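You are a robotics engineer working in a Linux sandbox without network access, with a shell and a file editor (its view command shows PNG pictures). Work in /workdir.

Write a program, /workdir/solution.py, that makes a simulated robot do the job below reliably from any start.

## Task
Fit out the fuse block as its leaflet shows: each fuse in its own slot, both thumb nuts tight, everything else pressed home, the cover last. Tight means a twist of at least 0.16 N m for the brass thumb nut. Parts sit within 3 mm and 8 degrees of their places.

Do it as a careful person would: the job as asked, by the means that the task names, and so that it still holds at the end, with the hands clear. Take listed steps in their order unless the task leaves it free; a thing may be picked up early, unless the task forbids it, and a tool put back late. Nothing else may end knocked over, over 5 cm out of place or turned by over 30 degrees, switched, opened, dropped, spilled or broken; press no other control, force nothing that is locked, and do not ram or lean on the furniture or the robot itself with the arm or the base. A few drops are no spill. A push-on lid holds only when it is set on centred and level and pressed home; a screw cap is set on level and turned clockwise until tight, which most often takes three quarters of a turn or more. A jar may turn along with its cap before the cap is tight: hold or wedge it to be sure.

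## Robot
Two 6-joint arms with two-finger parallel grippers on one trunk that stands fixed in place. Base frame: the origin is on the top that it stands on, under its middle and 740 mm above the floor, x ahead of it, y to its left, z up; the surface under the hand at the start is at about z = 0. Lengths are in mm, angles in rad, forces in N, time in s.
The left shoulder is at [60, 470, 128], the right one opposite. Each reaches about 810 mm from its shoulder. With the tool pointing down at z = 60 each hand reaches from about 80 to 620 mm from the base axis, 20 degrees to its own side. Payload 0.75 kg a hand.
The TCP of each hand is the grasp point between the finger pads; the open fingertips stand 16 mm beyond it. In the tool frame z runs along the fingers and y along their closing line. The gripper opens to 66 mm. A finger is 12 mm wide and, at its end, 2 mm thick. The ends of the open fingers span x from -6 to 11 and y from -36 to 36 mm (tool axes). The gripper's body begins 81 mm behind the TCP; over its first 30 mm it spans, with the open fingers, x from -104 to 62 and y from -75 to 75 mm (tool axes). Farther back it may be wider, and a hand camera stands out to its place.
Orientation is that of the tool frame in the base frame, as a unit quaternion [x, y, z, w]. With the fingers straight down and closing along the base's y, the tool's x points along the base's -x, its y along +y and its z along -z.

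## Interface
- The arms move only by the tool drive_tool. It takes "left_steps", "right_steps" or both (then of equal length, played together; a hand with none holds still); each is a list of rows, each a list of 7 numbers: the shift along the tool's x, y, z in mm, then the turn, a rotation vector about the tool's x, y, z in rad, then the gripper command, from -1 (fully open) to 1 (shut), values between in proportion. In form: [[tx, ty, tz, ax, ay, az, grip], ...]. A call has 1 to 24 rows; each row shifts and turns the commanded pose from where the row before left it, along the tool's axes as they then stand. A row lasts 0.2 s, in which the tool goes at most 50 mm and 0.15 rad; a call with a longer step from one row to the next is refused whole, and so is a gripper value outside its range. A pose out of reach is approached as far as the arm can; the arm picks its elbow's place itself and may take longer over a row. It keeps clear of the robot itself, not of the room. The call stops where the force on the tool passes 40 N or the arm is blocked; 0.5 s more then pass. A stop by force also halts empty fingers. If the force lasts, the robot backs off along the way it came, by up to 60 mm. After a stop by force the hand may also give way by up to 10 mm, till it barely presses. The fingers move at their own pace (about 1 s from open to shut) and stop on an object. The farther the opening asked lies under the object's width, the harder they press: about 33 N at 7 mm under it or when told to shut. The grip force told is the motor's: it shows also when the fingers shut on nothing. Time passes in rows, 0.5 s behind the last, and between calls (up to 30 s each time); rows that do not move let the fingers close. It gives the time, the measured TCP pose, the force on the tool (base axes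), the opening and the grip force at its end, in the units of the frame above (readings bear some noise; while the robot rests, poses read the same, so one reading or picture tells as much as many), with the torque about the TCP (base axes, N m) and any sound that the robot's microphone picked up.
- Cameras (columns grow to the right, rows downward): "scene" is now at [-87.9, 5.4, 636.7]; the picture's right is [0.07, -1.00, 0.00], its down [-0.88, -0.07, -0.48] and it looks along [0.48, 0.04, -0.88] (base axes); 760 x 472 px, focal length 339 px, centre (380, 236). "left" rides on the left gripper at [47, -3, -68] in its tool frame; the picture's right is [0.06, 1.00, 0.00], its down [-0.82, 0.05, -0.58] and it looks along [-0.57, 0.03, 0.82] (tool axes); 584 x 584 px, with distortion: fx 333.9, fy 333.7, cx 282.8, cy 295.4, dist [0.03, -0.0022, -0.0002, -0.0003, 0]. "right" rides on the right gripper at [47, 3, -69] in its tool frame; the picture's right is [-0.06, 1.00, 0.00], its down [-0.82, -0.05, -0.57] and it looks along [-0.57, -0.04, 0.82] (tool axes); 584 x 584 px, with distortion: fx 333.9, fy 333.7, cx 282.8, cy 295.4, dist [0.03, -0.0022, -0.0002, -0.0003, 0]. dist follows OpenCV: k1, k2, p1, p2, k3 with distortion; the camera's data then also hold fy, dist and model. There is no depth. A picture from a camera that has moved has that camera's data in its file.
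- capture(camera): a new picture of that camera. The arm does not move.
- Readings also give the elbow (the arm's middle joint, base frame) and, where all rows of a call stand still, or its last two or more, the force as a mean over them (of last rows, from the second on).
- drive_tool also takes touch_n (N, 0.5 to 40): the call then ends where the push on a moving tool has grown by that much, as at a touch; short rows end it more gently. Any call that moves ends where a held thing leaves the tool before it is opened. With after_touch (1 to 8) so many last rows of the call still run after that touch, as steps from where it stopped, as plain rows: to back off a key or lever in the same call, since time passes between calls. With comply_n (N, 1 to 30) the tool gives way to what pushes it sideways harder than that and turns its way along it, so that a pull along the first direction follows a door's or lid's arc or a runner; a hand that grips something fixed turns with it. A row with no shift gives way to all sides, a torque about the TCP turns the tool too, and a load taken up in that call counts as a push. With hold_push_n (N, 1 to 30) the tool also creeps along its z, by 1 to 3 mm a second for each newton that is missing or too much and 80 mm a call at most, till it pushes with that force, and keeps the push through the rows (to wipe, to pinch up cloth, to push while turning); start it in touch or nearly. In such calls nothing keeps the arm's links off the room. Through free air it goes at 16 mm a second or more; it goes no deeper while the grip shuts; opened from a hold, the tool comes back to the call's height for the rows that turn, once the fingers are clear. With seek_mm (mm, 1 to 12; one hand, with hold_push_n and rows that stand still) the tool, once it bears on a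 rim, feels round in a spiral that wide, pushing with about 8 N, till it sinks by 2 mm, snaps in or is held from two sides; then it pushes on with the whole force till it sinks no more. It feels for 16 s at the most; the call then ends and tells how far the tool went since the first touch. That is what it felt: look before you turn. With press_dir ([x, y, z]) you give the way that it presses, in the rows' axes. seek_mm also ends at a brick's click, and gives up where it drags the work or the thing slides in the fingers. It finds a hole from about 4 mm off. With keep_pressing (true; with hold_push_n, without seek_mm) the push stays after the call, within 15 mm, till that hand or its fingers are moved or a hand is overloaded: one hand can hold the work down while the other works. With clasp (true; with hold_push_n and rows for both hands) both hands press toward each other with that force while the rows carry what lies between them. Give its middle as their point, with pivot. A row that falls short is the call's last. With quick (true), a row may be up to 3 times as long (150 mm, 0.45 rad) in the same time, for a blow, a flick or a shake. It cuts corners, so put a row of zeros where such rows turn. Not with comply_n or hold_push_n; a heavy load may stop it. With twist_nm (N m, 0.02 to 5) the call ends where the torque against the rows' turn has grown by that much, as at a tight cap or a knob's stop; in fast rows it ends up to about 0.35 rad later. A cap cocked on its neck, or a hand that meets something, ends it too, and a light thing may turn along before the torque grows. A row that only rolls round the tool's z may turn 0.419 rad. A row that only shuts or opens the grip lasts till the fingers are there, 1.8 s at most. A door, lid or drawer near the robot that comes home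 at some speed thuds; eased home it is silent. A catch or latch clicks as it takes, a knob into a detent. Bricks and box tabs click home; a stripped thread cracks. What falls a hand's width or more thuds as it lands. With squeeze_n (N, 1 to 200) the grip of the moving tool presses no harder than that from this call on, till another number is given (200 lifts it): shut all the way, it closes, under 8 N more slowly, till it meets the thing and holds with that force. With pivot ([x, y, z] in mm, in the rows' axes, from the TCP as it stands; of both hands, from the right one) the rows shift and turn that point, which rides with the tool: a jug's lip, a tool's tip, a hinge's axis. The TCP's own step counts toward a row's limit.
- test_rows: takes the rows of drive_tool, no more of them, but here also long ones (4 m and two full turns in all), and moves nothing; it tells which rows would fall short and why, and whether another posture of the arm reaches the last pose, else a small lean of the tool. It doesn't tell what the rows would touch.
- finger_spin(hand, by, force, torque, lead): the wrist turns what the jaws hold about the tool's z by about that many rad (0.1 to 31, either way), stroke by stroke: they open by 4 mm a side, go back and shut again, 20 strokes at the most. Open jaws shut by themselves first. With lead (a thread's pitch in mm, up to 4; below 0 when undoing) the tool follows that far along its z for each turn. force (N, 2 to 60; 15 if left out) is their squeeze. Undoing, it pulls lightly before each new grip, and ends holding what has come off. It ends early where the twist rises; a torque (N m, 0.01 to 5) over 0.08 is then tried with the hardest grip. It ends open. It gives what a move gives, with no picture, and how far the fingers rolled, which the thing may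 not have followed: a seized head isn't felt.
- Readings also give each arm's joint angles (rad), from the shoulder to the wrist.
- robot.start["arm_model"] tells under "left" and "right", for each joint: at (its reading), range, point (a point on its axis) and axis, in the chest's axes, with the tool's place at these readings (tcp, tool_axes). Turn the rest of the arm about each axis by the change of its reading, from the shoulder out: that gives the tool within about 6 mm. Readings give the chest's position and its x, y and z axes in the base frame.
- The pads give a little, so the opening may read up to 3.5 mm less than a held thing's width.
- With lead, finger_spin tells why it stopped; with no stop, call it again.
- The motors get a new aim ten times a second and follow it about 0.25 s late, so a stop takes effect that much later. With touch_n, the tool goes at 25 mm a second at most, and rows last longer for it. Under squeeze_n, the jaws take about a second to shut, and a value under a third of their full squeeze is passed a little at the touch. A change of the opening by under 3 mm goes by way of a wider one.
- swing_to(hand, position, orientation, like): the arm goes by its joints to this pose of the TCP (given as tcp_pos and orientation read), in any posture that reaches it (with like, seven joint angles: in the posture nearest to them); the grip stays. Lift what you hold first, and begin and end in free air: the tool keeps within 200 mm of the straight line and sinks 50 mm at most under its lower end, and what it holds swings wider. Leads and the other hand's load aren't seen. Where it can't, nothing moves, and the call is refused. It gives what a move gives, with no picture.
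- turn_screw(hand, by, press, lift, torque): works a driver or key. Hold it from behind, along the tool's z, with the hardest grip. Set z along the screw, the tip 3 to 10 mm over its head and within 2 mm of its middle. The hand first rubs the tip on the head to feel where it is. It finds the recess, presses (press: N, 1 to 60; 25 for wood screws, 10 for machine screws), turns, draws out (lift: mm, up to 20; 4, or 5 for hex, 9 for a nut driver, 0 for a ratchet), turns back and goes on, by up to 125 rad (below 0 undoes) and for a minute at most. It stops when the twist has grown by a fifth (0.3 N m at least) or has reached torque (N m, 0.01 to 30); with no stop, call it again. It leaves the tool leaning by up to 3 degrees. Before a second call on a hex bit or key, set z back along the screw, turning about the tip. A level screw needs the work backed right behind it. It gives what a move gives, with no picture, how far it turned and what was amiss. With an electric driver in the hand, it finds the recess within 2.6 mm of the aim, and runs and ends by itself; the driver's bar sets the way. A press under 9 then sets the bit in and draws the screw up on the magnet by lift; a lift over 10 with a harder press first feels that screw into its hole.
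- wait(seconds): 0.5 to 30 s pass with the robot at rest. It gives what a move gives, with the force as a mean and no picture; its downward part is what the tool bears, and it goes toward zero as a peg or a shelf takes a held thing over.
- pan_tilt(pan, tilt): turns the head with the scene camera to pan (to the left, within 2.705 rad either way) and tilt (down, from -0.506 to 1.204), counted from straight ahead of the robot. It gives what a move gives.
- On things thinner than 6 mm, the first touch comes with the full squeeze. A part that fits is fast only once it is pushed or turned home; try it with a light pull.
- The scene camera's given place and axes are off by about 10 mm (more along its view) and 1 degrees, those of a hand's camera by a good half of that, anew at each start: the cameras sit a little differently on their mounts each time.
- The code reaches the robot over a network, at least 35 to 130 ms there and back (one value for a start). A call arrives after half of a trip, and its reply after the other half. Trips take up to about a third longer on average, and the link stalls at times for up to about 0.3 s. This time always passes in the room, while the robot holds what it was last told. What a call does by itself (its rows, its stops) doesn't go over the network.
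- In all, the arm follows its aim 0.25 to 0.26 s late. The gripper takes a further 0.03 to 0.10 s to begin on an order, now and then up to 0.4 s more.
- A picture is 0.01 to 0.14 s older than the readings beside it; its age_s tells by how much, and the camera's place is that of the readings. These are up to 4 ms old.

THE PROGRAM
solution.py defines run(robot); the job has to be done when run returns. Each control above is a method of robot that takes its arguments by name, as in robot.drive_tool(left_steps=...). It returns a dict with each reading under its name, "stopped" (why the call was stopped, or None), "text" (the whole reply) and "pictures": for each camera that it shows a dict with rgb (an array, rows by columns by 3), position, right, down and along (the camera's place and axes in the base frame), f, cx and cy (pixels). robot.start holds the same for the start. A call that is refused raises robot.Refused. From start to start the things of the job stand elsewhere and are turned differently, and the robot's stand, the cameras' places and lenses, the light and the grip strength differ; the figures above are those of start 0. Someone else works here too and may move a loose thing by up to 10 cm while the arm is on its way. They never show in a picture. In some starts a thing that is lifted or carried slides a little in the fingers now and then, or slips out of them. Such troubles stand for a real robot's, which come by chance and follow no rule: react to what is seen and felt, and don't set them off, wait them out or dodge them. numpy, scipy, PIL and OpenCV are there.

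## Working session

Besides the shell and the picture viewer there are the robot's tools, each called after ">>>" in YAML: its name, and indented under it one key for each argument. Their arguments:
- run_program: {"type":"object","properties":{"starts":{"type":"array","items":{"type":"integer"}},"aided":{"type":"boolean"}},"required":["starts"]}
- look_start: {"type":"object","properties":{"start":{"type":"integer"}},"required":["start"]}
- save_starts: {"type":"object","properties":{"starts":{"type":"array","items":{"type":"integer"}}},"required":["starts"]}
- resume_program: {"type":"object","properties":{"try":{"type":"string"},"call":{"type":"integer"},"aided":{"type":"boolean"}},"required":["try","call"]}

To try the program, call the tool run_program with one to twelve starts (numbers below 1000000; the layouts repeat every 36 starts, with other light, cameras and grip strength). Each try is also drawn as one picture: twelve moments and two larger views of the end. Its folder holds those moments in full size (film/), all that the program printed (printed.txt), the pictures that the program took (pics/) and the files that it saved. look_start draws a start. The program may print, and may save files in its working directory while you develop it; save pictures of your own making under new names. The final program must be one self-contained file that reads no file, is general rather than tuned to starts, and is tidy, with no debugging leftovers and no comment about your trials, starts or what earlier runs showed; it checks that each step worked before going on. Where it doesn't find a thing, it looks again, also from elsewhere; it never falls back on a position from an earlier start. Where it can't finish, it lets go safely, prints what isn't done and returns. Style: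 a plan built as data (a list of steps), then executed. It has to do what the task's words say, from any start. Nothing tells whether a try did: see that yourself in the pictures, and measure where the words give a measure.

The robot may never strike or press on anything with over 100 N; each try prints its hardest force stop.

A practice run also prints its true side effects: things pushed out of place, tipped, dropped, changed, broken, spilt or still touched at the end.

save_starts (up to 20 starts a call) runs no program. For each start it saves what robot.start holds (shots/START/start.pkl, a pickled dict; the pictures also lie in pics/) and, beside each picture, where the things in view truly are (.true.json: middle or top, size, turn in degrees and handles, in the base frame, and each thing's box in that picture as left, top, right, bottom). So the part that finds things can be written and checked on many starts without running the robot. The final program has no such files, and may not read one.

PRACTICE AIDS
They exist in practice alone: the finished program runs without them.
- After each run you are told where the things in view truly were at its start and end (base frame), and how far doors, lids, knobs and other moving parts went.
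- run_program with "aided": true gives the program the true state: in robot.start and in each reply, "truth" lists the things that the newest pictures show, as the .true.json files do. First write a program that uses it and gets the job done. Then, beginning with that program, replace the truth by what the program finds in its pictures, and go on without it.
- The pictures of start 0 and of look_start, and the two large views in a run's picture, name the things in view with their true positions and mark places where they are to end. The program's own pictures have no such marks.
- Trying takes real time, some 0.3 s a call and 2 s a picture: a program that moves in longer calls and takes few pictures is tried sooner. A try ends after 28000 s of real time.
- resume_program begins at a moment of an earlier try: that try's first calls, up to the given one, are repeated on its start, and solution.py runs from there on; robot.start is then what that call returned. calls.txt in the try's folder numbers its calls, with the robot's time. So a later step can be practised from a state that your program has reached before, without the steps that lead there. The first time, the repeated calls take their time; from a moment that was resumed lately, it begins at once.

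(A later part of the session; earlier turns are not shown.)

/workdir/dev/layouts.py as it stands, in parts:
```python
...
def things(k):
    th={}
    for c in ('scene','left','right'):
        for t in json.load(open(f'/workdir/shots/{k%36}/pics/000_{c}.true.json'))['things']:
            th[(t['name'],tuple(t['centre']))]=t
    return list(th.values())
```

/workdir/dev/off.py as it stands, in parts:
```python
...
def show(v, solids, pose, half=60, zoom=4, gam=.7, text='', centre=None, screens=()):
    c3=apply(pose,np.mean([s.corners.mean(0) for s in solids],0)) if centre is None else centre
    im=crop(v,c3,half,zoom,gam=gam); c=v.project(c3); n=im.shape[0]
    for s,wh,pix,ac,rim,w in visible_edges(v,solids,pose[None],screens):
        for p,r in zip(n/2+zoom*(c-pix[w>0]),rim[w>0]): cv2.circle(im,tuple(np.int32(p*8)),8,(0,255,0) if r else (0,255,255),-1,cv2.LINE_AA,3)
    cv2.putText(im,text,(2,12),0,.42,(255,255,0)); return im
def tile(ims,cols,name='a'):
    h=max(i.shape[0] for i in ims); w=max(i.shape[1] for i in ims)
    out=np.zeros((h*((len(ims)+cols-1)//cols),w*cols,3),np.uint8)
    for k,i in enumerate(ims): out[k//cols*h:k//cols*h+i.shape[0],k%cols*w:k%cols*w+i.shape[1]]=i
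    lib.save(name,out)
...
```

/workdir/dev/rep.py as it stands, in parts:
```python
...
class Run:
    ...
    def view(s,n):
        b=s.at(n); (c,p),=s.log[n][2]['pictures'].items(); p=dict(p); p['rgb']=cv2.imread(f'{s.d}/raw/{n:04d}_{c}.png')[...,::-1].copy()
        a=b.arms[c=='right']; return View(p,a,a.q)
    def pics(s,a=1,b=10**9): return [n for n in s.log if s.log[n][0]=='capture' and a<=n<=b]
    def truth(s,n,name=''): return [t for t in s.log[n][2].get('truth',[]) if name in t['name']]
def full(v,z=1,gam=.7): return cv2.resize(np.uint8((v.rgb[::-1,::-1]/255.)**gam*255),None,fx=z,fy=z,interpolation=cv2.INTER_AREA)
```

```bash
cd /workdir; ls runs/033_start88 | head; cat dev/rep.py; cat dev/harness.py; grep -n -E "boot|SETBACK" runs/033_start88/out.txt | cut -c1-200 | head -60
```

```text
calls.txt
cases.pkl
film
film.png
log.pkl
out.txt
pics
printed.txt
raw
solution.py
"""offline access to a run: states, arms, views"""
import sys, glob, importlib, pickle, lib, fb
from fb import *
from off import crop, show, tile, plane
class R_: pass
class Run:
    def __init__(s,name):
        s.d=name if name.startswith('/') else sorted(glob.glob(f'/workdir/runs/*{name}'))[-1]
        s.log={n:(nm,kw,r) for n,nm,kw,r in lib.read_log(s.d)}; s.states=fb._read(s.d+'/states.pkl')
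        r=R_(); r.start=s.log[min(s.log)][2]; r.Refused=Exception
        s.bench=Bench(r,[]); s.at(0)
    def at(s,n):
        st=[x for x in s.states if x['n']<=n] or s.states[:1]
        fb.restore(s.bench,st[-1])
        k=max([m for m in s.log if m<=n and 'left_tcp_pos' in s.log[m][2]],default=min(s.log))
        for a in s.bench.arms: a.read(s.log[k][2])
        return s.bench
    def view(s,n):
        b=s.at(n); (c,p),=s.log[n][2]['pictures'].items(); p=dict(p); p['rgb']=cv2.imread(f'{s.d}/raw/{n:04d}_{c}.png')[...,::-1].copy()
        a=b.arms[c=='right']; return View(p,a,a.q)
    def pics(s,a=1,b=10**9): return [n for n in s.log if s.log[n][0]=='capture' and a<=n<=b]
    def truth(s,n,name=''): return [t for t in s.log[n][2].get('truth',[]) if name in t['name']]
def full(v,z=1,gam=.7): return cv2.resize(np.uint8((v.rgb[::-1,::-1]/255.)**gam*255),None,fx=z,fy=z,interpolation=cv2.INTER_AREA)
# ---- development harness
import os, pickle, time, traceback, json, resource
np.set_printoptions(precision=2, suppress=True, linewidth=250)
_S = dict(n=0, clock=0.0, out=None, t0=time.time(), resume=None, limit=3200)
_KINDS = {k.name: k for k in [STRIP, NUT, BOOT, RELAY, FLASHER, COVER, *FUSES]}

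def note(*a):
    if _S['out']: print(f"{_S['n']:4d} {_S['clock']:6.1f}", *[round(float(x), 3) if isinstance(x, float) else x for x in a], file=_S['out'], flush=True)

def note_truth(hold, view):
    mid = apply(view.hand @ hold.held, (hold.kind.corners.min(0) + hold.kind.corners.max(0)) / 2)
    ts = [t for t in _S.get('truth') or [] if norm(np.array(t['centre']) - mid) < 25]
    for t in ts[:1]: note('   truth', t['name'], np.array(t['centre']) - mid, t['tilt'], t['yaw'])

def checkpoint(fitter, remaining):
    b = fitter.bench
    note('=====', remaining[0], 'cpu', round(time.process_time()), 'real', round(time.time() - _S['t0']), 'MB', resource.getrusage(0).ru_maxrss // 1024)
    st = dict(n=_S['n'], clock=_S['clock'], left=len(remaining), block=b.block, fixed=b.fixed, cover=b.cover, loose=[k.name for k in b.loose],
              strays=[k.name for k in b.strays], hints=[(h.kind.name, h.score, h.point) for h in b.hints],
              arms=[{k: v for k, v in a.__dict__.items() if k not in ('robot', 'chain', 'reply')} for a in b.arms])
    if _S.get('save', True):
        with open('states.pkl', 'ab') as f: pickle.dump(st, f)

def _read(path):
    out = []
    with open(path, 'rb') as f:
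        while True:
            try: out.append(pickle.load(f))
            except Exception: return out

def restore(b, st):
    b.calibration.block, b.fixed, b.cover = st['block'], list(st['fixed']), st['cover']
    b.loose = [_KINDS[n] for n in st['loose']]; b.strays = {_KINDS[n] for n in st['strays']}
    b.hints = [Hint(_KINDS[n], s, p) for n, s, p in st['hints']]
    for a, d in zip(b.arms, st['arms']): a.__dict__.update(d)

class Log:
    def __init__(self, robot, start):
        self.robot, self.start, self.Refused = robot, start, robot.Refused
        self.f = open('log.pkl', 'wb'); self.dump('start', {}, start)
    def dump(self, name, kw, r):
        q = dict(r)
        q['pictures'] = {c: {k: (v if k != 'rgb' else None) for k, v in p.items()} for c, p in r.get('pictures', {}).items()}
        for c, p in r.get('pictures', {}).items():
            if p['rgb'] is not None:
                os.makedirs('raw', exist_ok=True); cv2.imwrite(f"raw/{_S['n']:04d}_{c}.png", p['rgb'][..., ::-1])
        pickle.dump((_S['n'], name, kw, q), self.f); self.f.flush()
    def __getattr__(self, name):
        def call(**kw):
            _S['n'] += 1
            if _S['clock'] > _S['limit']: raise TimeoutError('sim clock limit')
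            try: r = getattr(self.robot, name)(**kw)
            except self.Refused as e:
                note('REFUSED', name, str(e)[:150]); self.dump(name, kw, dict(refused=str(e))); raise
            _S['clock'] = r.get('clock', _S['clock']); self.dump(name, kw, r); _S['truth'] = r.get('truth')
            if r.get('stopped') and 'torque' not in r['stopped'] and 'sank' not in r['stopped']: note('STOP', r['stopped'][:130])
            if r.get('heard') and r['heard'] != 'snap': note('HEARD', r['heard'])
            return r
        return call

def start_from(st):
    global PLAN
    calibrate, take_stock = Bench.calibrate, Bench.take_stock
    Bench.calibrate = lambda self: restore(self, st); Bench.take_stock = lambda self: None
    PLAN = PLAN[len(PLAN) - st['left']:]
    _S['n'], _S['clock'] = st['n'], st['clock']

_run = run
def run(robot):
    _S['out'] = open('out.txt', 'w'); start = robot.start
    if start['clock'] > 5:
        d = open('/workdir/resume.txt').read().strip()
        st = min(_read(d + '/states.pkl'), key=lambda s: abs(s['clock'] - start['clock']))
        start = {**_read(d + '/log.pkl')[0][3], **{k: v for k, v in start.items() if k != 'pictures'}}
        start_from(st)
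    only = (lambda d: d.get(os.getcwd().split('start')[-1], d.get('*')))(json.load(open('/workdir/only.json'))) if os.path.exists('/workdir/only.json') else None
    job = _run
    if only and only[0] == 'drop':
        job = partial(drop_test, names=only[1:]); _S['limit'] = 2200
    elif only:
        global PLAN, identify
        _S['limit'] = 500 + 200 * sum(any(s.kind.name.startswith(o) for o in only) for s in PLAN); real_identify = identify
        def identify(kind, views, point, ground, screens, stray):
            if kind in FUSES and any(('boot' in t['name'] or 'nut' in t['name']) and apart(np.array(t['centre']), point) < 14 for t in _S.get('truth') or []): return None
            return real_identify(kind, views, point, ground, screens, stray)
        everything = [s.kind for s in PLAN]; init = Bench.__init__
        Bench.__init__ = lambda self, robot, kinds: init(self, robot, everything)
        PLAN = [s for s in PLAN if any(s.kind.name.startswith(o) for o in only)]
    try: job(Log(robot, start))
    except TimeoutError: note('TIMEOUT'); print('TIMEOUT')
    except Exception:
        note('CRASH', traceback.format_exc()); raise
    note('END', 'cpu', round(time.process_time()), 'real', round(time.time() - _S['t0']))

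# ---- cases for offline tuning, and the drop test
_look, _identify = Arm.look, identify
def _tagged(self):
    v = _look(self); v.n = _S['n']; return v
Arm.look = _tagged
_TRUE = {'cover': 'clear cover', 'thumb nut': 'brass thumb nut', 'stud boot': 'red stud boot', 'relay': 'black relay', 'flasher': 'silver flasher can'}
def _true(kind, point, r=30):
    return min([t for t in _S.get('truth') or [] if t['name'] == _TRUE.get(kind.name, kind.name) and apart(np.array(t['centre']), point) < r],
               key=lambda t: apart(np.array(t['centre']), point), default=None)
def identify(kind, views, point, ground, screens, stray):
    pose = _identify(kind, views, point, ground, screens, stray)
    if _S['out']:
        t = _true(kind, point)
        with open('cases.pkl', 'ab') as f: pickle.dump(([v.n for v in views], kind.name, point, t), f)
        note('  ident', len(views), None if pose is None else round(np.degrees(np.arccos(np.clip(pose[2, 2], -1, 1)))), 'true', t and (t['centre'], t['tilt']))
    return pose

def drop_test(robot, names):
    bench = Bench(robot, [s.kind for s in PLAN]); fitter = Fitter(bench); rnd = np.random.default_rng(int(os.getcwd().split('start')[-1]))
    bench.calibrate(); bench.take_stock()
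    for name in names:
        step = next(s for s in PLAN if s.kind.name.startswith(name)); kind, seat = step.kind, bench.block @ step.seat
        checkpoint(fitter, [step]); dropped = False
        for _ in range(6):
            try:
                fitter.fetch(kind, bench.find(kind), seat); hold = fitter.hold; arm = hold.arm
                spot = arm.pose()[:3, 3] * [1, 1, 0]; spot += rnd.uniform(0, 0.5) * (bench.block[:3, 3] - spot) * [1, 1, 0] * (not dropped)
                fitter.carry(shift(*spot + [0, 0, 110] - arm.pose()[:3, 3]) @ arm.pose(), rest=2); arm.look()
                t = _true(kind, apply(arm.pose() @ hold.held, kind.middle))
                note('HELD', kind.name, 'after drop' if dropped else 'first', 'believed', round(np.degrees(np.arccos((arm.pose() @ hold.held)[2, 2]))), 'true', t and t['tilt'])
                if dropped:
                    fitter.recover(kind); bench.strays.discard(kind); break
                for _ in range(50):
                    tool = nudge(arm.pose(), np.r_[0, 0, rnd.uniform(-15, 40), rnd.normal(size=3) * 0.3])
                    if arm.solve(tool) is not None: break
                fitter.carry(tool); arm.set_opening(66); arm.drive([], rest=3); dropped = True; arm.grip = 1
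                raise Setback('dropped on purpose')
            except Setback as e:
                note('SETBACK', e); fitter.recover(kind)
                if isinstance(e, Lost): break
        else: note('GAVE UP', kind.name)
118: 422  712.8 ===== stud boot at (28, -73) cpu 59 real 1203 MB 306
119: 422  712.8 look at stud boot [ 106. -334.    0.] 0.85112536
120: 427  721.9 level stud boot [ 109.16 -335.67   -1.  ] 0.731
122: 427  721.9 plan stud boot 7 4.627
128: 440  747.2    truth red stud boot [ 3.91  0.83 -0.78] 1 162.0
135: 449  759.5 ===== stud boot at (-28, -73) cpu 64 real 1263 MB 306
136: 449  759.5 look at stud boot [ 148. -350.    0.] 0.8642325
137: 453  767.2 level stud boot [ 149.76 -351.46   -1.25] 0.706
139: 453  767.2 plan stud boot 7 3.853
142: 456  776.2 SETBACK the stud boot is not where it was seen
143: 457  777.9 look at stud boot [ 149.76 -351.46    0.  ] 1
144: 461  784.4 look at stud boot [348.  58.   0.] 0.5782684
145: 466  796.4 level stud boot [350.8   58.95  -2.29] 0.382
146: 466  796.4 lies stud boot [-0.  1.  0. -1. -0. -0.] [ 0.71 -3.55  1.19 -7.25  1.88  0.95] [0.45 0.38 0.44 0.33 0.45 0.44]
148: 466  796.4 look at stud boot [220.  -8.  40.] 0.4809425
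149: 541 1004.2 look at stud boot [346.  66.   0.] 0.7377001
150: 545 1024.8 level stud boot [349.38  59.56   1.56] 0.362
151: 545 1024.8 lies stud boot [-0.01  1.    0.   -1.    0.   -0.  ] [ 1.84 -5.34  2.75 -7.37  1.13  1.85] [0.49 0.36 0.48 0.33 0.46 0.47]
153: 545 1024.8 look at stud boot [220.  -8.  40.] 0.49610698
154: 550 1045.2 level stud boot [196.17 -17.84  38.02] 0.31
155: 550 1045.2 lies stud boot [-0.15  1.    0.   -1.   -0.05  0.05] [-1.73 -6.56 -4.06 -8.44 -3.71 -7.33] [0.42 0.31 0.36 0.31 0.38 0.32]
157: 550 1045.2 look at stud boot [ 258.81 -178.76   40.  ] 0.1731532
158: 554 1059.0 SETBACK no stud boot is to be seen
```

```bash
cd /workdir; sed -n 136,149p runs/033_start88/out.txt | cut -c1-220; cd dev; cat > t1.py <<'E'
from rep import *
r=Run('033_start88')
for n in r.pics(1,560):
    t=r.truth(n,'boot')
    if t and n>380: print(n,r.log[n][2]['clock'],[ (x['centre'],x['tilt']) for x in t])
ims=[full(r.view(n),0.7) for n in r.pics(449,462)]
print(r.pics(449,462))
show(tile(ims,3))
E
python3 t1.py | head -50
```

```text
 449  759.5 look at stud boot [ 148. -350.    0.] 0.8642325
 453  767.2 level stud boot [ 149.76 -351.46   -1.25] 0.706
 453  767.2   ident 2 0 true ([154.0, -351.0, 7.0], 0)
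 453  767.2 plan stud boot 7 3.853
 453  767.2 pick right [ 152.64 -345.83   19.85] z [-0.12 -0.23 -0.97] x [-0.44 -0.86  0.26] 29 1.968 [ 0.97 -0.18  2.58 -0.03  0.99 -0.06]
 456  776.2 hover right [ 1.18 -1.09 -0.  ] 0.0 0.021
 456  776.2 SETBACK the stud boot is not where it was seen
 457  777.9 look at stud boot [ 149.76 -351.46    0.  ] 1
 461  784.4 look at stud boot [348.  58.   0.] 0.5782684
 466  796.4 level stud boot [350.8   58.95  -2.29] 0.382
 466  796.4 lies stud boot [-0.  1.  0. -1. -0. -0.] [ 0.71 -3.55  1.19 -7.25  1.88  0.95] [0.45 0.38 0.44 0.33 0.45 0.44]
 466  796.4   ident 2 None true None
 466  796.4 look at stud boot [220.  -8.  40.] 0.4809425
 541 1004.2 look at stud boot [346.  66.   0.] 0.7377001Traceback (most recent call last):
  File "/workdir/dev/t1.py", line 5, in <module>
    if t and n>380: print(n,r.log[n][2]['clock'],[ (x['centre'],x['tilt']) for x in t])
                            ~~~~~~~~~~~^^^^^^^^^
KeyError: 'clock'
```

```bash
cd /workdir/dev; sed -i "s/r.log\[n\]\[2\]\['clock'\],//" t1.py; python3 t1.py | head -50; grep -n "def tile" -A8 off.py | head -20
```

```text
425 [([154.0, -351.0, 7.0], 0), ([113.0, -335.0, 7.0], 0)]
427 [([154.0, -351.0, 7.0], 0), ([113.0, -335.0, 7.0], 0)]
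431 [([154.0, -351.0, 7.0], 0), ([113.0, -335.0, 7.0], 0)]
440 [([154.0, -351.0, 7.0], 0), ([273.0, -165.0, 99.0], 1)]
451 [([154.0, -351.0, 7.0], 0), ([273.0, -168.0, 66.0], 0)]
453 [([154.0, -351.0, 7.0], 0), ([273.0, -168.0, 66.0], 0)]
456 [([126.0, -427.0, 7.0], 0), ([273.0, -168.0, 66.0], 0)]
459 [([126.0, -427.0, 7.0], 0), ([273.0, -168.0, 66.0], 0)]
461 [([126.0, -427.0, 7.0], 0), ([273.0, -168.0, 66.0], 0)]
464 [([126.0, -427.0, 7.0], 0), ([273.0, -168.0, 66.0], 0)]
466 [([126.0, -427.0, 7.0], 0), ([273.0, -168.0, 66.0], 0)]
469 [([126.0, -427.0, 7.0], 0), ([273.0, -168.0, 66.0], 0)]
471 [([126.0, -427.0, 7.0], 0), ([273.0, -168.0, 66.0], 0)]
473 [([126.0, -427.0, 7.0], 0), ([273.0, -168.0, 66.0], 0)]
475 [([126.0, -427.0, 7.0], 0), ([273.0, -168.0, 66.0], 0)]
477 [([126.0, -427.0, 7.0], 0), ([273.0, -168.0, 66.0], 0)]
479 [([126.0, -427.0, 7.0], 0), ([273.0, -168.0, 66.0], 0)]
481 [([126.0, -427.0, 7.0], 0), ([273.0, -168.0, 66.0], 0)]
483 [([126.0, -427.0, 7.0], 0), ([273.0, -168.0, 66.0], 0)]
486 [([126.0, -427.0, 7.0], 0), ([273.0, -168.0, 66.0], 0)]
488 [([126.0, -427.0, 7.0], 0), ([273.0, -168.0, 66.0], 0)]
491 [([126.0, -427.0, 7.0], 0), ([273.0, -168.0, 66.0], 0)]
493 [([126.0, -427.0, 7.0], 0), ([273.0, -168.0, 66.0], 0)]
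495 [([126.0, -427.0, 7.0], 0), ([273.0, -168.0, 66.0], 0)]
497 [([126.0, -427.0, 7.0], 0), ([273.0, -168.0, 66.0], 0)]
500 [([126.0, -427.0, 7.0], 0), ([273.0, -168.0, 66.0], 0)]
502 [([126.0, -427.0, 7.0], 0), ([273.0, -168.0, 66.0], 0)]
505 [([126.0, -427.0, 7.0], 0), ([273.0, -168.0, 66.0], 0)]
507 [([126.0, -427.0, 7.0], 0), ([273.0, -168.0, 66.0], 0)]
509 [([126.0, -427.0, 7.0], 0), ([273.0, -168.0, 66.0], 0)]
511 [([126.0, -427.0, 7.0], 0), ([273.0, -168.0, 66.0], 0)]
513 [([126.0, -427.0, 7.0], 0), ([273.0, -168.0, 66.0], 0)]
516 [([126.0, -427.0, 7.0], 0), ([273.0, -168.0, 66.0], 0)]
518 [([126.0, -427.0, 7.0], 0), ([273.0, -168.0, 66.0], 0)]
520 [([126.0, -427.0, 7.0], 0), ([273.0, -168.0, 66.0], 0)]
522 [([126.0, -427.0, 7.0], 0), ([273.0, -168.0, 66.0], 0)]
524 [([126.0, -427.0, 7.0], 0), ([273.0, -168.0, 66.0], 0)]
528 [([126.0, -427.0, 7.0], 0), ([273.0, -168.0, 66.0], 0)]
530 [([126.0, -427.0, 7.0], 0), ([273.0, -168.0, 66.0], 0)]
533 [([126.0, -427.0, 7.0], 0), ([273.0, -168.0, 66.0], 0)]
536 [([126.0, -427.0, 7.0], 0), ([273.0, -168.0, 66.0], 0)]
538 [([126.0, -427.0, 7.0], 0), ([273.0, -168.0, 66.0], 0)]
541 [([126.0, -427.0, 7.0], 0), ([273.0, -168.0, 66.0], 0)]
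543 [([126.0, -427.0, 7.0], 0), ([273.0, -168.0, 66.0], 0)]
545 [([126.0, -427.0, 7.0], 0), ([273.0, -168.0, 66.0], 0)]
548 [([126.0, -427.0, 7.0], 0), ([273.0, -168.0, 66.0], 0)]
550 [([126.0, -427.0, 7.0], 0), ([273.0, -168.0, 66.0], 0)]
552 [([126.0, -427.0, 7.0], 0), ([273.0, -168.0, 66.0], 0)]
554 [([126.0, -427.0, 7.0], 0), ([273.0, -168.0, 66.0], 0)]
[451, 453, 456, 459, 461]
55:def tile(ims,cols,name='a'):
56-    h=max(i.shape[0] for i in ims); w=max(i.shape[1] for i in ims)
57-    out=np.zeros((h*((len(ims)+cols-1)//cols),w*cols,3),np.uint8)
58-    for k,i in enumerate(ims): out[k//cols*h:k//cols*h+i.shape[0],k%cols*w:k%cols*w+i.shape[1]]=i
59-    lib.save(name,out)
60-def dataset(pattern='013'):
61-    for d in sorted(glob.glob(f'/workdir/runs/{pattern}_*')):
62-        V,B,arms=load(d); idx,T=pickle.load(open(d+'/index.pkl','rb'))
63-        for a in arms.values(): a.table_colour=np.median([V[c].table_colour() for c,k,t in idx if k=='survey' and V[c].arm is a],0).astype(np.float32)Traceback (most recent call last):
  File "/workdir/dev/t1.py", line 8, in <module>
    show(tile(ims,3))
    ~~~~^^^^^^^^^^^^^
TypeError: show() missing 2 required positional arguments: 'solids' and 'pose'
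```

```bash
cd /workdir/dev; cat > t1.py <<'E'
from rep import *
r=Run('033_start88')
ims=[full(r.view(n),0.8) for n in r.pics(449,462)]
tile(ims,3)
E
python3 t1.py | head
```

```text
(no output)
```

View /workdir/view/a.png

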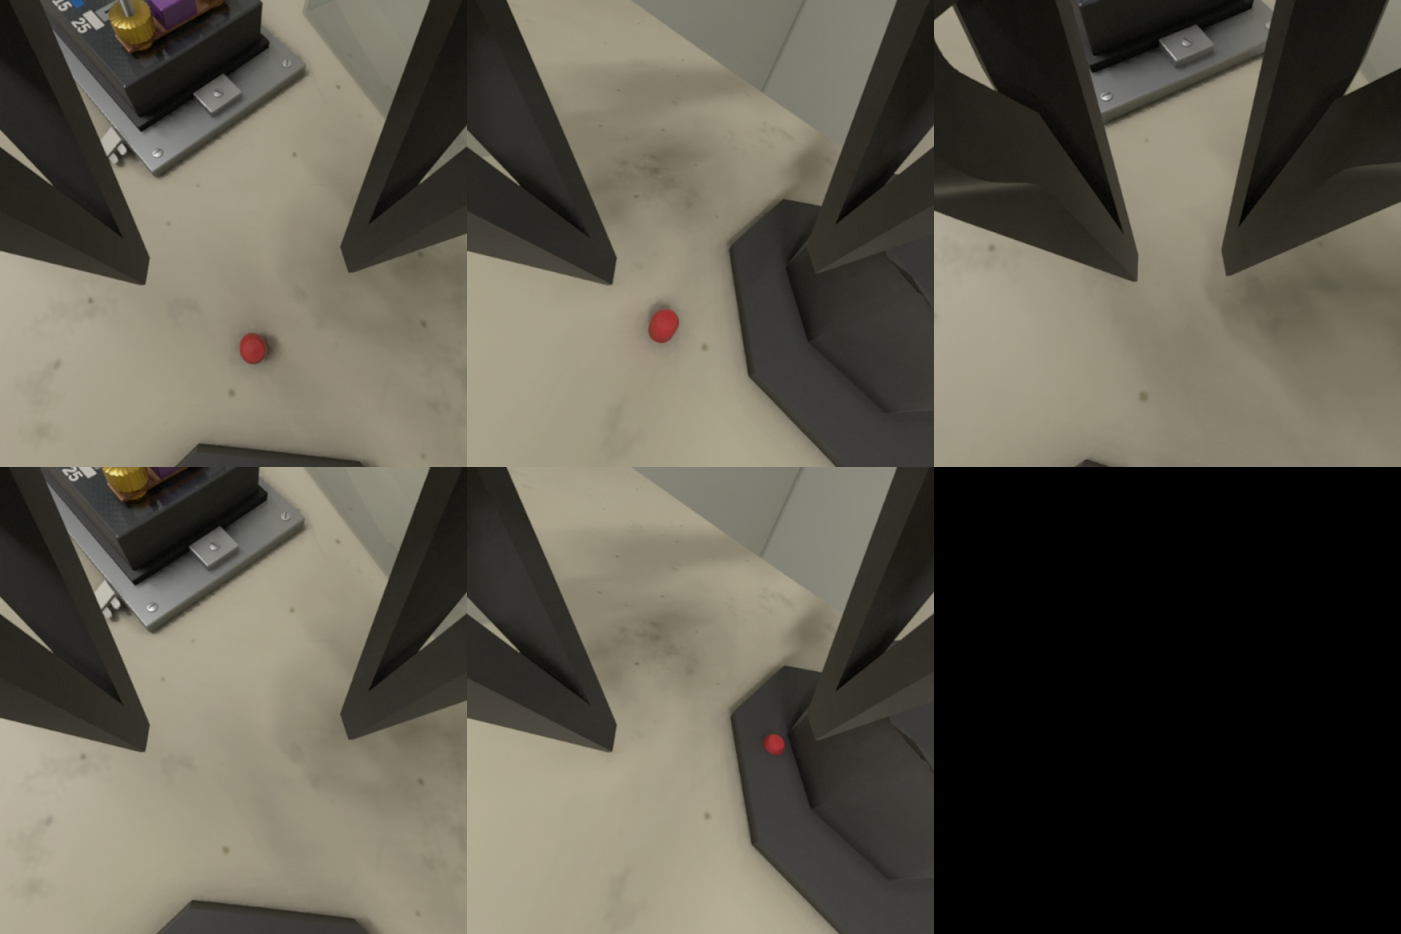

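```bash
cd /workdir; grep -n -A16 "===== white" runs/033_start48/out.txt | cut -c1-200 | head -40; grep -A70 "===== red" runs/033_start138/out.txt | cut -c1-200 | head -75
```

```text
156: 542  940.3 ===== white fuse at (-24, -39) cpu 74 real 1499 MB 303
157- 542  940.3 look at white fuse [ 86. 360.   0.] 0.72826284
158- 547  951.1 level white fuse [ 85.68 350.61   3.4 ] 0.567
159- 547  951.1 free [ 84.83 351.01   4.02] [-0.01  1.   -0.02] 0.656
160- 547  951.1   ident 2 90 true ([89.0, 356.0, 3.0], 90)
161- 547  951.1 plan white fuse 0 inf
162- 547  951.1 plan white fuse 0 inf
163- 547  951.1 SETBACK no hand gets at the white fuse
164- 548  956.6 look at white fuse [ 87.6  364.33   0.  ] 1
165- 552  964.9 level white fuse [ 85.45 350.43   4.68] 0.567
166- 552  964.9 free [ 84.89 351.04   2.93] [-0.    1.   -0.01] 0.686
167- 552  964.9   ident 2 91 true ([89.0, 356.0, 3.0], 90)
168- 558  985.4 level white fuse [ 85.67 350.34   4.18] 0.491
169- 558  985.4 free [ 85.06 351.05   2.76] [-0.01  1.    0.01] 0.539
170- 558  985.4   ident 4 90 true ([89.0, 356.0, 3.0], 90)
171- 558  985.4 plan white fuse 0 inf
172- 558  985.4 plan white fuse 0 inf
 107  264.1 ===== red fuse at (-24, 76) cpu 73 real 538 MB 305
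 107  264.1 look at red fuse [ 312. -440.    0.] 0.8210793
 111  273.6 look at red fuse [ 304. -192.    0.] 0.76662177
 115  282.5 look at red fuse [132. 376.   0.] 0.7360596
 120  295.4 level red fuse [123.93 363.21   2.09] 0.628
 120  295.4   ident 2 90 true ([126.0, 370.0, 3.0], 90)
 120  295.4 plan red fuse 4 27.829
 120  295.4 pick left [138.25 367.    16.22] z [-0.45  0.23 -0.87] x [-0.77  0.39  0.5 ] 27 9.963 [ 0.7  -0.05  2.55  0.21  1.17  0.17]
 123  309.0 hover left [0.25 0.11 0.  ] 1.315 0.792
 127  314.5 down [ 3.77 -2.96  4.6 ]
 128  315.9 SETBACK the fingers do not get down beside the red fuse
 129  317.6 look at red fuse [130.24 375.54   0.  ] 1
 133  325.0 level red fuse [124.22 363.02   3.57] 0.628
 133  325.0   ident 2 90 true ([126.0, 370.0, 3.0], 90)
 138  338.1 level red fuse [123.73 363.56   1.03] 0.651
 138  338.1   ident 4 90 true ([126.0, 370.0, 3.0], 90)
 138  338.1 plan red fuse 4 31.824
 138  338.1 pick left [138.1  367.14  16.22] z [-0.44  0.23 -0.87] x [-0.77  0.41  0.5 ] 34 13.958 [ 0.7  -0.05  2.55  0.2   1.17  0.17]
 141  353.7 hover left [ 0.32 -0.45  0.  ] 2.304 0.783
 146  360.7 down [ 4.74 -3.04  8.92]
 147  362.3 SETBACK the fingers do not get down beside the red fuse
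 148  363.9 look at red fuse [130.21 375.79   0.  ] 1
 152  370.7 level red fuse [124.49 362.69   3.23] 0.615
 152  370.7   ident 2 90 true ([126.0, 370.0, 3.0], 90)
 157  384.6 level red fuse [123.96 363.42   1.31] 0.634
 157  384.6   ident 4 90 true ([126.0, 370.0, 3.0], 90)
 157  384.6 drag left [131.64 374.25   5.8 ] [ 0.67 -0.74  0.  ] [-0.47  0.52 -0.71] 2.573
 159  394.7 fell short left [ -8.53   7.12 -15.77   0.02   0.02  -0.  ] [ 0.86  0.15  2.31  0.11  1.48 -0.74]
 163  400.9 touch [ 1.92 -2.89  0.33] [3.5, -3.6, 19.5]
 164  403.5 dragged [ 31.23 -34.35  -3.42] [-1.4, 1.6, -1.1]
 165  405.1 look at red fuse [161.85 340.89   0.  ] 1
 169  411.1 look at red fuse [ 312. -440.    0.] 0.8695652
 174  421.5 look at red fuse [ 302. -190.    0.] 0.79703355
 183  440.2 look at red fuse [131.85 374.89   0.  ] 0.82994777
 188  451.4 level red fuse [124.6  363.8    1.89] 0.679
 188  451.4   ident 2 90 true ([126.0, 371.0, 3.0], 90)
 193  464.6 level red fuse [124.45 363.98   0.84] 0.675
 193  464.6   ident 4 90 true ([126.0, 371.0, 3.0], 90)
 193  464.6 plan red fuse 4 37.131
 193  464.6 pick left [139.39 367.74  13.94] z [-0.64  0.31 -0.71] x [-0.64  0.31  0.71] 27 19.019 [0.64 0.17 2.43 0.23 1.33 0.13]
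 196  480.8 hover left [ 0.38 -0.38  0.  ] 0.117 0.693
 201  487.7 down [ 3.65 -1.95  2.37]
 202  488.9 SETBACK the fingers do not get down beside the red fuse
 203  490.5 look at red fuse [130.49 376.45   0.  ] 1
 207  497.5 level red fuse [124.59 363.94   2.03] 0.647
 207  497.5   ident 2 90 true ([126.0, 371.0, 3.0], 90)
 212  509.8 level red fuse [124.58 363.99   1.08] 0.662
 212  509.8   ident 4 90 true ([126.0, 371.0, 3.0], 90)
 212  509.8 plan red fuse 4 37.865
 212  509.8 pick left [138.8  368.14  16.22] z [-0.45  0.22 -0.87] x [-0.78  0.38  0.5 ] 27 19.999 [ 0.68 -0.05  2.55  0.21  1.17  0.18]
 215  523.5 hover left [-0.06 -0.57  0.  ] 0.074 0.775
 219  529.4 down [ 6.13 -2.51  8.59]
 220  530.9 SETBACK the fingers do not get down beside the red fuse
 221  532.5 look at red fuse [130.58 376.47   0.  ] 1
 225  539.3 level red fuse [124.95 363.84   2.38] 0.675
 225  539.3   ident 2 90 true ([126.0, 371.0, 3.0], 90)
 230  553.2 level red fuse [124.57 364.1    1.32] 0.669
 230  553.2   ident 4 90 true ([126.0, 371.0, 3.0], 90)
 230  553.2 plan red fuse 4 41.127
 230  553.2 pick left [139.56 367.66  13.94] z [-0.63  0.32 -0.71] x [-0.63  0.32  0.71] 34 23.015 [0.65 0.17 2.43 0.22 1.33 0.12]
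 233  569.3 hover left [-0.08 -0.31  0.  ] 0.761 0.686
 238  576.8 down [ 4.02 -2.42  2.07]
 239  578.1 SETBACK the fingers do not get down beside the red fuse
 240  579.7 look at red fuse [130.77 376.48   0.  ] 1
 244  587.3 level red fuse [124.45 364.06   1.44] 0.67
 244  587.3   ident 2 90 true ([126.0, 371.0, 3.0], 90)
 249  600.0 level red fuse [124.37 364.09   0.91] 0.671
 249  600.0   ident 4 90 true ([126.0, 371.0, 3.0], 90)
 249  600.0 plan red fuse 2 47.133
 249  600.0 pick left [139.31 367.88  13.94] z [-0.64  0.31 -0.71] x [-0.64  0.31  0.71] 27 29.021 [0.64 0.17 2.43 0.23 1.33 0.13]
 252  615.0 hover left [ 0.29 -0.51  0.  ] -0.093 0.716
```

```bash
cd /workdir/dev; cat layouts.py | head -20; cat > t2.py <<'E'
import numpy as np
from layouts import things
for k in range(36):
    out=[]
    for t in things(k):
        c=np.array(t['centre'])
        d=min(np.hypot(c[0]-60,c[1]-470),np.hypot(c[0]-60,c[1]+470))
        if d<160: out.append((t['name'],t['centre'],round(d),t['tilt'],t['yaw']))
    if out: print(k,out)
E
python3 t2.py | head -40
```

```text
import json, numpy as np
def things(k):
    th={}
    for c in ('scene','left','right'):
        for t in json.load(open(f'/workdir/shots/{k%36}/pics/000_{c}.true.json'))['things']:
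            th[(t['name'],tuple(t['centre']))]=t
    return list(th.values())
0 [('red fuse', [162.0, 361.0, 3.0], 149, 90, -107.0)]
3 [('blue fuse', [199.0, 543.0, 3.0], 157, 90, 167.0)]
5 [('red stud boot', [92.0, -351.0, 7.0], 123, 0, -124.0)]
6 [('main fuse strip', [162.0, -355.0, 7.0], 154, 0, -116.0)]
7 [('red fuse', [177.0, 427.0, 3.0], 125, 90, -119.0)]
8 [('red fuse', [81.0, 338.0, 3.0], 134, 90, 55.0), ('brass thumb nut', [175.0, -402.0, 7.0], 134, 0, 66.0), ('brass thumb nut', [153.0, -353.0, 7.0], 149, 0, 146.0)]
10 [('black relay', [179.0, 376.0, 18.0], 152, 0, -49.0)]
11 [('brass thumb nut', [60.0, -323.0, 7.0], 147, 0, 60.0)]
13 [('main fuse strip', [124.0, -345.0, 7.0], 140, 0, -55.0), ('orange fuse', [101.0, 320.0, 3.0], 156, 90, -63.0)]
15 [('red fuse', [176.0, 415.0, 3.0], 128, 90, 108.0)]
16 [('red stud boot', [154.0, -351.0, 7.0], 152, 0, 101.0), ('brass thumb nut', [58.0, -333.0, 7.0], 137, 0, 27.0), ('red stud boot', [113.0, -335.0, 7.0], 145, 0, -118.0)]
18 [('orange fuse', [180.0, 516.0, 3.0], 129, 90, 28.0)]
26 [('silver flasher can', [195.0, 419.0, 22.0], 144, 0, -60.0)]
30 [('main fuse strip', [121.0, -324.0, 7.0], 158, 0, 149.0), ('red fuse', [126.0, 370.0, 3.0], 120, 90, 64.0)]
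31 [('brass thumb nut', [128.0, -335.0, 7.0], 151, 0, -141.0)]
33 [('white fuse', [196.0, 437.0, 3.0], 140, 90, -138.0)]
34 [('black relay', [117.0, 327.0, 18.0], 154, 0, 78.0)]
35 [('yellow fuse', [154.0, 359.0, 3.0], 145, 90, 25.0)]
```

```bash
cd /workdir; grep -l test_rows runs/*/solution.py dev/*.py | head; grep -h -B8 -A16 "test_rows" $(grep -l test_rows runs/*/solution.py | tail -1) | tail -60; for f in $(grep -l test_rows runs/*/solution.py | tail -2); do head -c 1500 $(dirname $f)/printed.txt; done
```

```text
runs/005_start0/solution.py
runs/005_start1/solution.py
runs/005_start2/solution.py
runs/012_start4/solution.py
runs/029_start66/solution.py
runs/030_start66/solution.py
dev/x_base.py
              for lean,yaw in ((30,0),(45,0),(55,0),(65,0),(45,45),(45,90)):
                a=az*DEG*sg; p=np.r_[sh[:2]+rad*np.array([np.cos(a),np.sin(a)]),15]
                goal=pointing(p,a+yaw*DEG,lean*DEG,a)
                q=arm.solve(goal)
                if q is None: res.append((opening,az,rad,lean,yaw,None)); continue
                cur=arm.chain.pose(arm.q+arm.lag); rows=[]
                for P in (shift(60*np.cos(a),60*np.sin(a),100)@goal,shift(50*np.cos(a),50*np.sin(a),0)@goal,goal):
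                    s=inv(cur)@P; rows.append([*map(float,s[:3,3]),*map(float,rotvec(s)),arm.grip]); cur=P
                try: t=robot.test_rows(**{side+'_steps':rows}); t=t if isinstance(t,str) else t.get('text')
                except robot.Refused as e: t='REF '+str(e)
                res.append((opening,az,rad,lean,yaw,t)); print(res[-1],file=out,flush=True)
    pickle.dump(res,open('res.pkl','wb'))
```

```bash
cd /workdir/dev; cat > t1.py <<'E'
from rep import *
r=Run('033_start48')
last=None
for n in r.pics(1,560):
    t=r.truth(n,'white')
    if t and t[0]['centre']!=last: last=t[0]['centre']; print(n,last)
r=Run('033_start138')
for n in list(range(121,130))+list(range(157,166)):
    nm,kw,rep=r.log[n]
    print(n,nm,rep.get('text','')[:330].replace('\n',' | '))
E
python3 t1.py | head -50
```

```text
36 [89.0, 356.0, 3.0]
121 drive_tool clock: 304.2 | left_tcp_pos: [149.5, 339.9, 94.6] | left_orientation: [0.949, 0.262, -0.102, -0.145] | left_contact_force: [0.5, -0.5, 0.0] | left_mean force: [0.63, -0.76, 0.65] | left_torque: [0.01, 0.02, 0.0] | left_opening: 27.0 | left_finger_force: 0.1 | left_joint angles: [0.883, -0.307, 0.0, 2.403, 0.068, 1.398, -1.745] | left_elbow: [39.7
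122 drive_tool clock: 309.0 | left_tcp_pos: [149.0, 349.1, 47.4] | left_orientation: [0.192, 0.945, 0.032, -0.261] | left_contact_force: [0.6, 0.4, 1.5] | left_mean force: [0.13, -0.57, 0.26] | left_torque: [0.01, 0.01, 0.0] | left_opening: 27.0 | left_finger_force: 0.0 | left_joint angles: [0.691, -0.101, 0.0, 2.463, 0.192, 1.288, 0.187] | left_elbow: [80.0, 4
123 capture taken
124 drive_tool clock: 311.2 | left_tcp_pos: [138.7, 356.4, 30.6] | left_orientation: [0.177, 0.946, 0.031, -0.269] | left_contact_force: [1.0, -0.4, 0.4] | left_torque: [0.02, 0.02, 0.0] | left_opening: 27.0 | left_finger_force: 0.1 | left_joint angles: [0.681, -0.073, 0.0, 2.52, 0.208, 1.218, 0.185] | left_elbow: [89.5, 446.3, 432.3] | right_tcp_pos: [325.5, -
125 drive_tool clock: 312.4 | left_tcp_pos: [138.1, 357.0, 29.0] | left_orientation: [0.176, 0.946, 0.031, -0.269] | left_contact_force: [1.4, -0.4, 1.5] | left_torque: [0.05, 0.0, -0.04] | left_opening: 27.0 | left_finger_force: 0.1 | left_joint angles: [0.681, -0.07, 0.0, 2.525, 0.208, 1.211, 0.185] | left_elbow: [89.0, 443.0, 431.8] | right_tcp_pos: [325.5, 
126 drive_tool clock: 313.4 | left_tcp_pos: [138.0, 357.4, 28.7] | left_orientation: [0.177, 0.946, 0.032, -0.269] | left_contact_force: [-1.6, 0.0, 0.2] | left_torque: [-0.04, 0.0, 0.05] | left_opening: 27.0 | left_finger_force: 0.1 | left_joint angles: [0.681, -0.07, 0.0, 2.525, 0.208, 1.21, 0.183] | left_elbow: [89.0, 443.0, 431.8] | right_tcp_pos: [325.5, -
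127 drive_tool clock: 314.5 | left_tcp_pos: [136.3, 357.6, 24.8] | left_orientation: [0.179, 0.946, 0.034, -0.269] | left_contact_force: [0.8, 0.1, 0.9] | left_torque: [0.06, 0.05, 0.01] | left_opening: 27.0 | left_finger_force: 0.0 | left_joint angles: [0.688, -0.058, 0.0, 2.534, 0.208, 1.192, 0.183] | left_elbow: [92.1, 445.9, 430.1] | left hand out of reach,
128 drive_tool clock: 315.9 | left_tcp_pos: [137.3, 357.5, 24.6] | left_orientation: [0.178, 0.946, 0.032, -0.27] | left_contact_force: [0.1, 0.0, 0.2] | left_torque: [0.01, 0.04, -0.01] | left_opening: 27.0 | left_finger_force: 0.1 | left_joint angles: [0.682, -0.054, 0.0, 2.531, 0.209, 1.192, 0.18] | left_elbow: [92.1, 445.9, 430.1] | right_tcp_pos: [325.4, -
129 drive_tool clock: 317.6 | left_tcp_pos: [157.9, 333.6, 71.5] | left_orientation: [0.186, 0.945, 0.028, -0.269] | left_contact_force: [1.1, 0.9, -1.6] | left_torque: [-0.02, -0.04, -0.03] | left_opening: 27.0 | left_finger_force: 0.0 | left_joint angles: [0.702, -0.108, 0.0, 2.367, 0.211, 1.396, 0.222] | left_elbow: [79.6, 452.3, 433.2] | right_tcp_pos: [325
157 capture taken
158 drive_tool clock: 389.4 | left_tcp_pos: [75.6, 314.4, 82.4] | left_orientation: [-0.417, 0.89, 0.169, -0.072] | left_contact_force: [-0.3, -0.9, 0.3] | left_mean force: [0.02, -0.34, 0.51] | left_torque: [-0.05, 0.0, 0.03] | left_opening: 0.1 | left_finger_force: 16.2 | left_joint angles: [1.241, -0.316, 0.0, 2.461, 0.185, 1.325, 2.042] | left_elbow: [50.1,
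159 drive_tool clock: 394.7 | left_tcp_pos: [150.3, 336.5, 61.1] | left_orientation: [0.648, 0.661, -0.026, -0.378] | left_contact_force: [0.2, -0.3, 0.6] | left_torque: [0.03, 0.0, 0.03] | left_opening: 0.1 | left_finger_force: 15.4 | left_joint angles: [0.853, 0.106, 0.0, 2.271, 0.099, 1.538, -0.744] | left_elbow: [121.2, 400.5, 420.6] | right_tcp_pos: [324.9
160 swing_to clock: 395.5 | left_tcp_pos: [147.0, 339.3, 47.5] | left_orientation: [0.646, 0.661, -0.024, -0.381] | left_contact_force: [0.5, -0.8, 0.4] | left_torque: [0.05, 0.04, 0.0] | left_opening: 0.1 | left_finger_force: 16.1 | left_joint angles: [0.855, 0.138, 0.0, 2.297, 0.101, 1.487, -0.744] | left_elbow: [124.9, 392.2, 418.3] | right_tcp_pos: [324.9
161 drive_tool clock: 397.9 | left_tcp_pos: [134.9, 351.6, 26.3] | left_orientation: [0.643, 0.662, -0.021, -0.386] | left_contact_force: [0.0, 0.3, 0.8] | left_torque: [0.03, 0.0, -0.01] | left_opening: 0.1 | left_finger_force: 15.8 | left_joint angles: [0.86, 0.171, 0.0, 2.368, 0.105, 1.393, -0.744] | left_elbow: [131.3, 387.6, 415.4] | right_tcp_pos: [324.9,
162 drive_tool clock: 399.1 | left_tcp_pos: [133.8, 353.4, 25.6] | left_orientation: [0.64, 0.662, -0.023, -0.39] | left_contact_force: [0.5, -0.3, -1.2] | left_torque: [0.0, -0.01, 0.01] | left_opening: 0.1 | left_finger_force: 15.9 | left_joint angles: [0.855, 0.176, 0.0, 2.374, 0.106, 1.393, -0.745] | left_elbow: [132.0, 387.3, 413.5] | right_tcp_pos: [324.9
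163 drive_tool clock: 400.9 | left_tcp_pos: [133.2, 354.2, 20.5] | left_orientation: [0.64, 0.662, -0.023, -0.39] | left_contact_force: [3.5, -3.6, 19.5] | left_torque: [0.1, 0.06, 0.01] | left_opening: 0.1 | left_finger_force: 16.2 | left_joint angles: [0.855, 0.19, 0.0, 2.379, 0.105, 1.372, -0.747] | left_elbow: [135.7, 381.7, 408.7] | right_tcp_pos: [324.9, 
164 drive_tool clock: 403.5 | left_tcp_pos: [163.3, 323.5, 16.9] | left_orientation: [0.641, 0.662, -0.022, -0.388] | left_contact_force: [-1.4, 1.6, -1.1] | left_torque: [-0.08, -0.03, -0.01] | left_opening: 0.1 | left_finger_force: 16.2 | left_joint angles: [0.848, 0.29, 0.0, 2.222, 0.098, 1.426, -0.747] | left_elbow: [152.4, 363.9, 397.9] | right_tcp_pos: [3
165 drive_tool clock: 405.1 | left_tcp_pos: [164.5, 322.1, 57.1] | left_orientation: [0.646, 0.66, -0.025, -0.384] | left_contact_force: [-0.1, -0.9, -1.1] | left_torque: [-0.05, 0.01, 0.01] | left_opening: 0.1 | left_finger_force: 15.7 | left_joint angles: [0.848, 0.178, 0.0, 2.194, 0.098, 1.557, -0.745] | left_elbow: [134.3, 385.7, 410.9] | right_tcp_pos: [32
```

```bash
cd /workdir/dev; cat > t1.py <<'E'
from rep import *
r=Run('033_start138')
for n in [126,127,128,144,145,146,159,199,200,201]:
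    nm,kw,rep=r.log[n]
    print(n,nm,[l for l in rep.get('text','').split('\n') if 'reach' in l or 'short' in l or 'stopp' in l], [k for k in rep if not k.startswith(('left','right'))])
E
python3 t1.py | cut -c1-500| head -50; cat x_base.py | head -20; ls ../runs/030_start66; awk 'NR%40==0' ../runs/030_start66/out.txt | cut -c1-300 | head -12
```

```text
126 drive_tool [] ['stopped', 'text', 'clock', 'chest position', 'chest axes', 'truth', 'pictures']
127 drive_tool ["left hand out of reach, approached as far as the arm can: row 3 (row 3: the arm would meet the robot's body; short by 3.0 mm and 0.0 rad)"] ['stopped', 'text', 'clock', 'chest position', 'chest axes', 'truth', 'pictures']
128 drive_tool [] ['stopped', 'text', 'clock', 'chest position', 'chest axes', 'truth', 'pictures']
144 drive_tool [] ['stopped', 'text', 'clock', 'chest position', 'chest axes', 'truth', 'pictures']
145 drive_tool [] ['stopped', 'text', 'clock', 'chest position', 'chest axes', 'truth', 'pictures']
146 drive_tool ["left hand out of reach, approached as far as the arm can: row 2 (row 2: the arm would meet the robot's body; short by 4.0 mm and 0.0 rad)"] ['stopped', 'text', 'clock', 'chest position', 'chest axes', 'truth', 'pictures']
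159 drive_tool [] ['stopped', 'text', 'clock', 'chest position', 'chest axes', 'truth', 'pictures']
199 drive_tool [] ['stopped', 'text', 'clock', 'chest position', 'chest axes', 'truth', 'pictures']
200 drive_tool [] ['stopped', 'text', 'clock', 'chest position', 'chest axes', 'truth', 'pictures']
201 drive_tool [] ['stopped', 'text', 'clock', 'chest position', 'chest axes', 'truth', 'pictures']

def run(robot):
    import pickle
    out=open('out.txt','w'); res=[]
    for side in ('left',):
        arm=Arm(robot,side); sh=arm.chain.shoulder; sg=np.sign(sh[1])
        arm.swing(arm.solve(mirrored(arm,300,330,200,0,0,0)))
        for opening in (30,):
          arm.set_opening(opening)
          for az in (-90,-56,-35,-20):
            for rad in (105,112,119,126,133,140):
              for lean,yaw in ((30,0),(45,0),(55,0),(65,0),(45,45),(45,90)):
                a=az*DEG*sg; p=np.r_[sh[:2]+rad*np.array([np.cos(a),np.sin(a)]),15]
                goal=pointing(p,a+yaw*DEG,lean*DEG,a)
                q=arm.solve(goal)
                if q is None: res.append((opening,az,rad,lean,yaw,None)); continue
                cur=arm.chain.pose(arm.q+arm.lag); rows=[]
                for P in (shift(60*np.cos(a),60*np.sin(a),100)@goal,shift(50*np.cos(a),50*np.sin(a),0)@goal,goal):
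                    s=inv(cur)@P; rows.append([*map(float,s[:3,3]),*map(float,rotvec(s)),arm.grip]); cur=P
                try: t=robot.test_rows(**{side+'_steps':rows}); t=t if isinstance(t,str) else t.get('text')
calls.txt
film
film.png
out.txt
pics
printed.txt
res.pkl
solution.py
(30, -56, 105, 65, 0, "left hand would fall short: row 3 (row 3: the arm would meet the robot's body; short by 8.0 mm and 0.0 rad; no clear posture reaches the last pose from here; it does with the tool turned by [0.105, 0.175, 0.175] rad about the base axes)")
(30, -35, 112, 45, 0, "left hand would fall short: row 3 (row 3: the arm would meet the robot's body; short by 6.0 mm and 0.0 rad; no clear posture reaches the last pose from here; it does with the tool turned by [0.0, 0.454, 0.262] rad about the base axes)")
(30, -20, 112, 45, 90, "left hand would fall short: row 3 (row 3: the arm would meet the robot's body; short by 23.0 mm and 0.0 rad; no clear posture reaches the last pose from here)")
```

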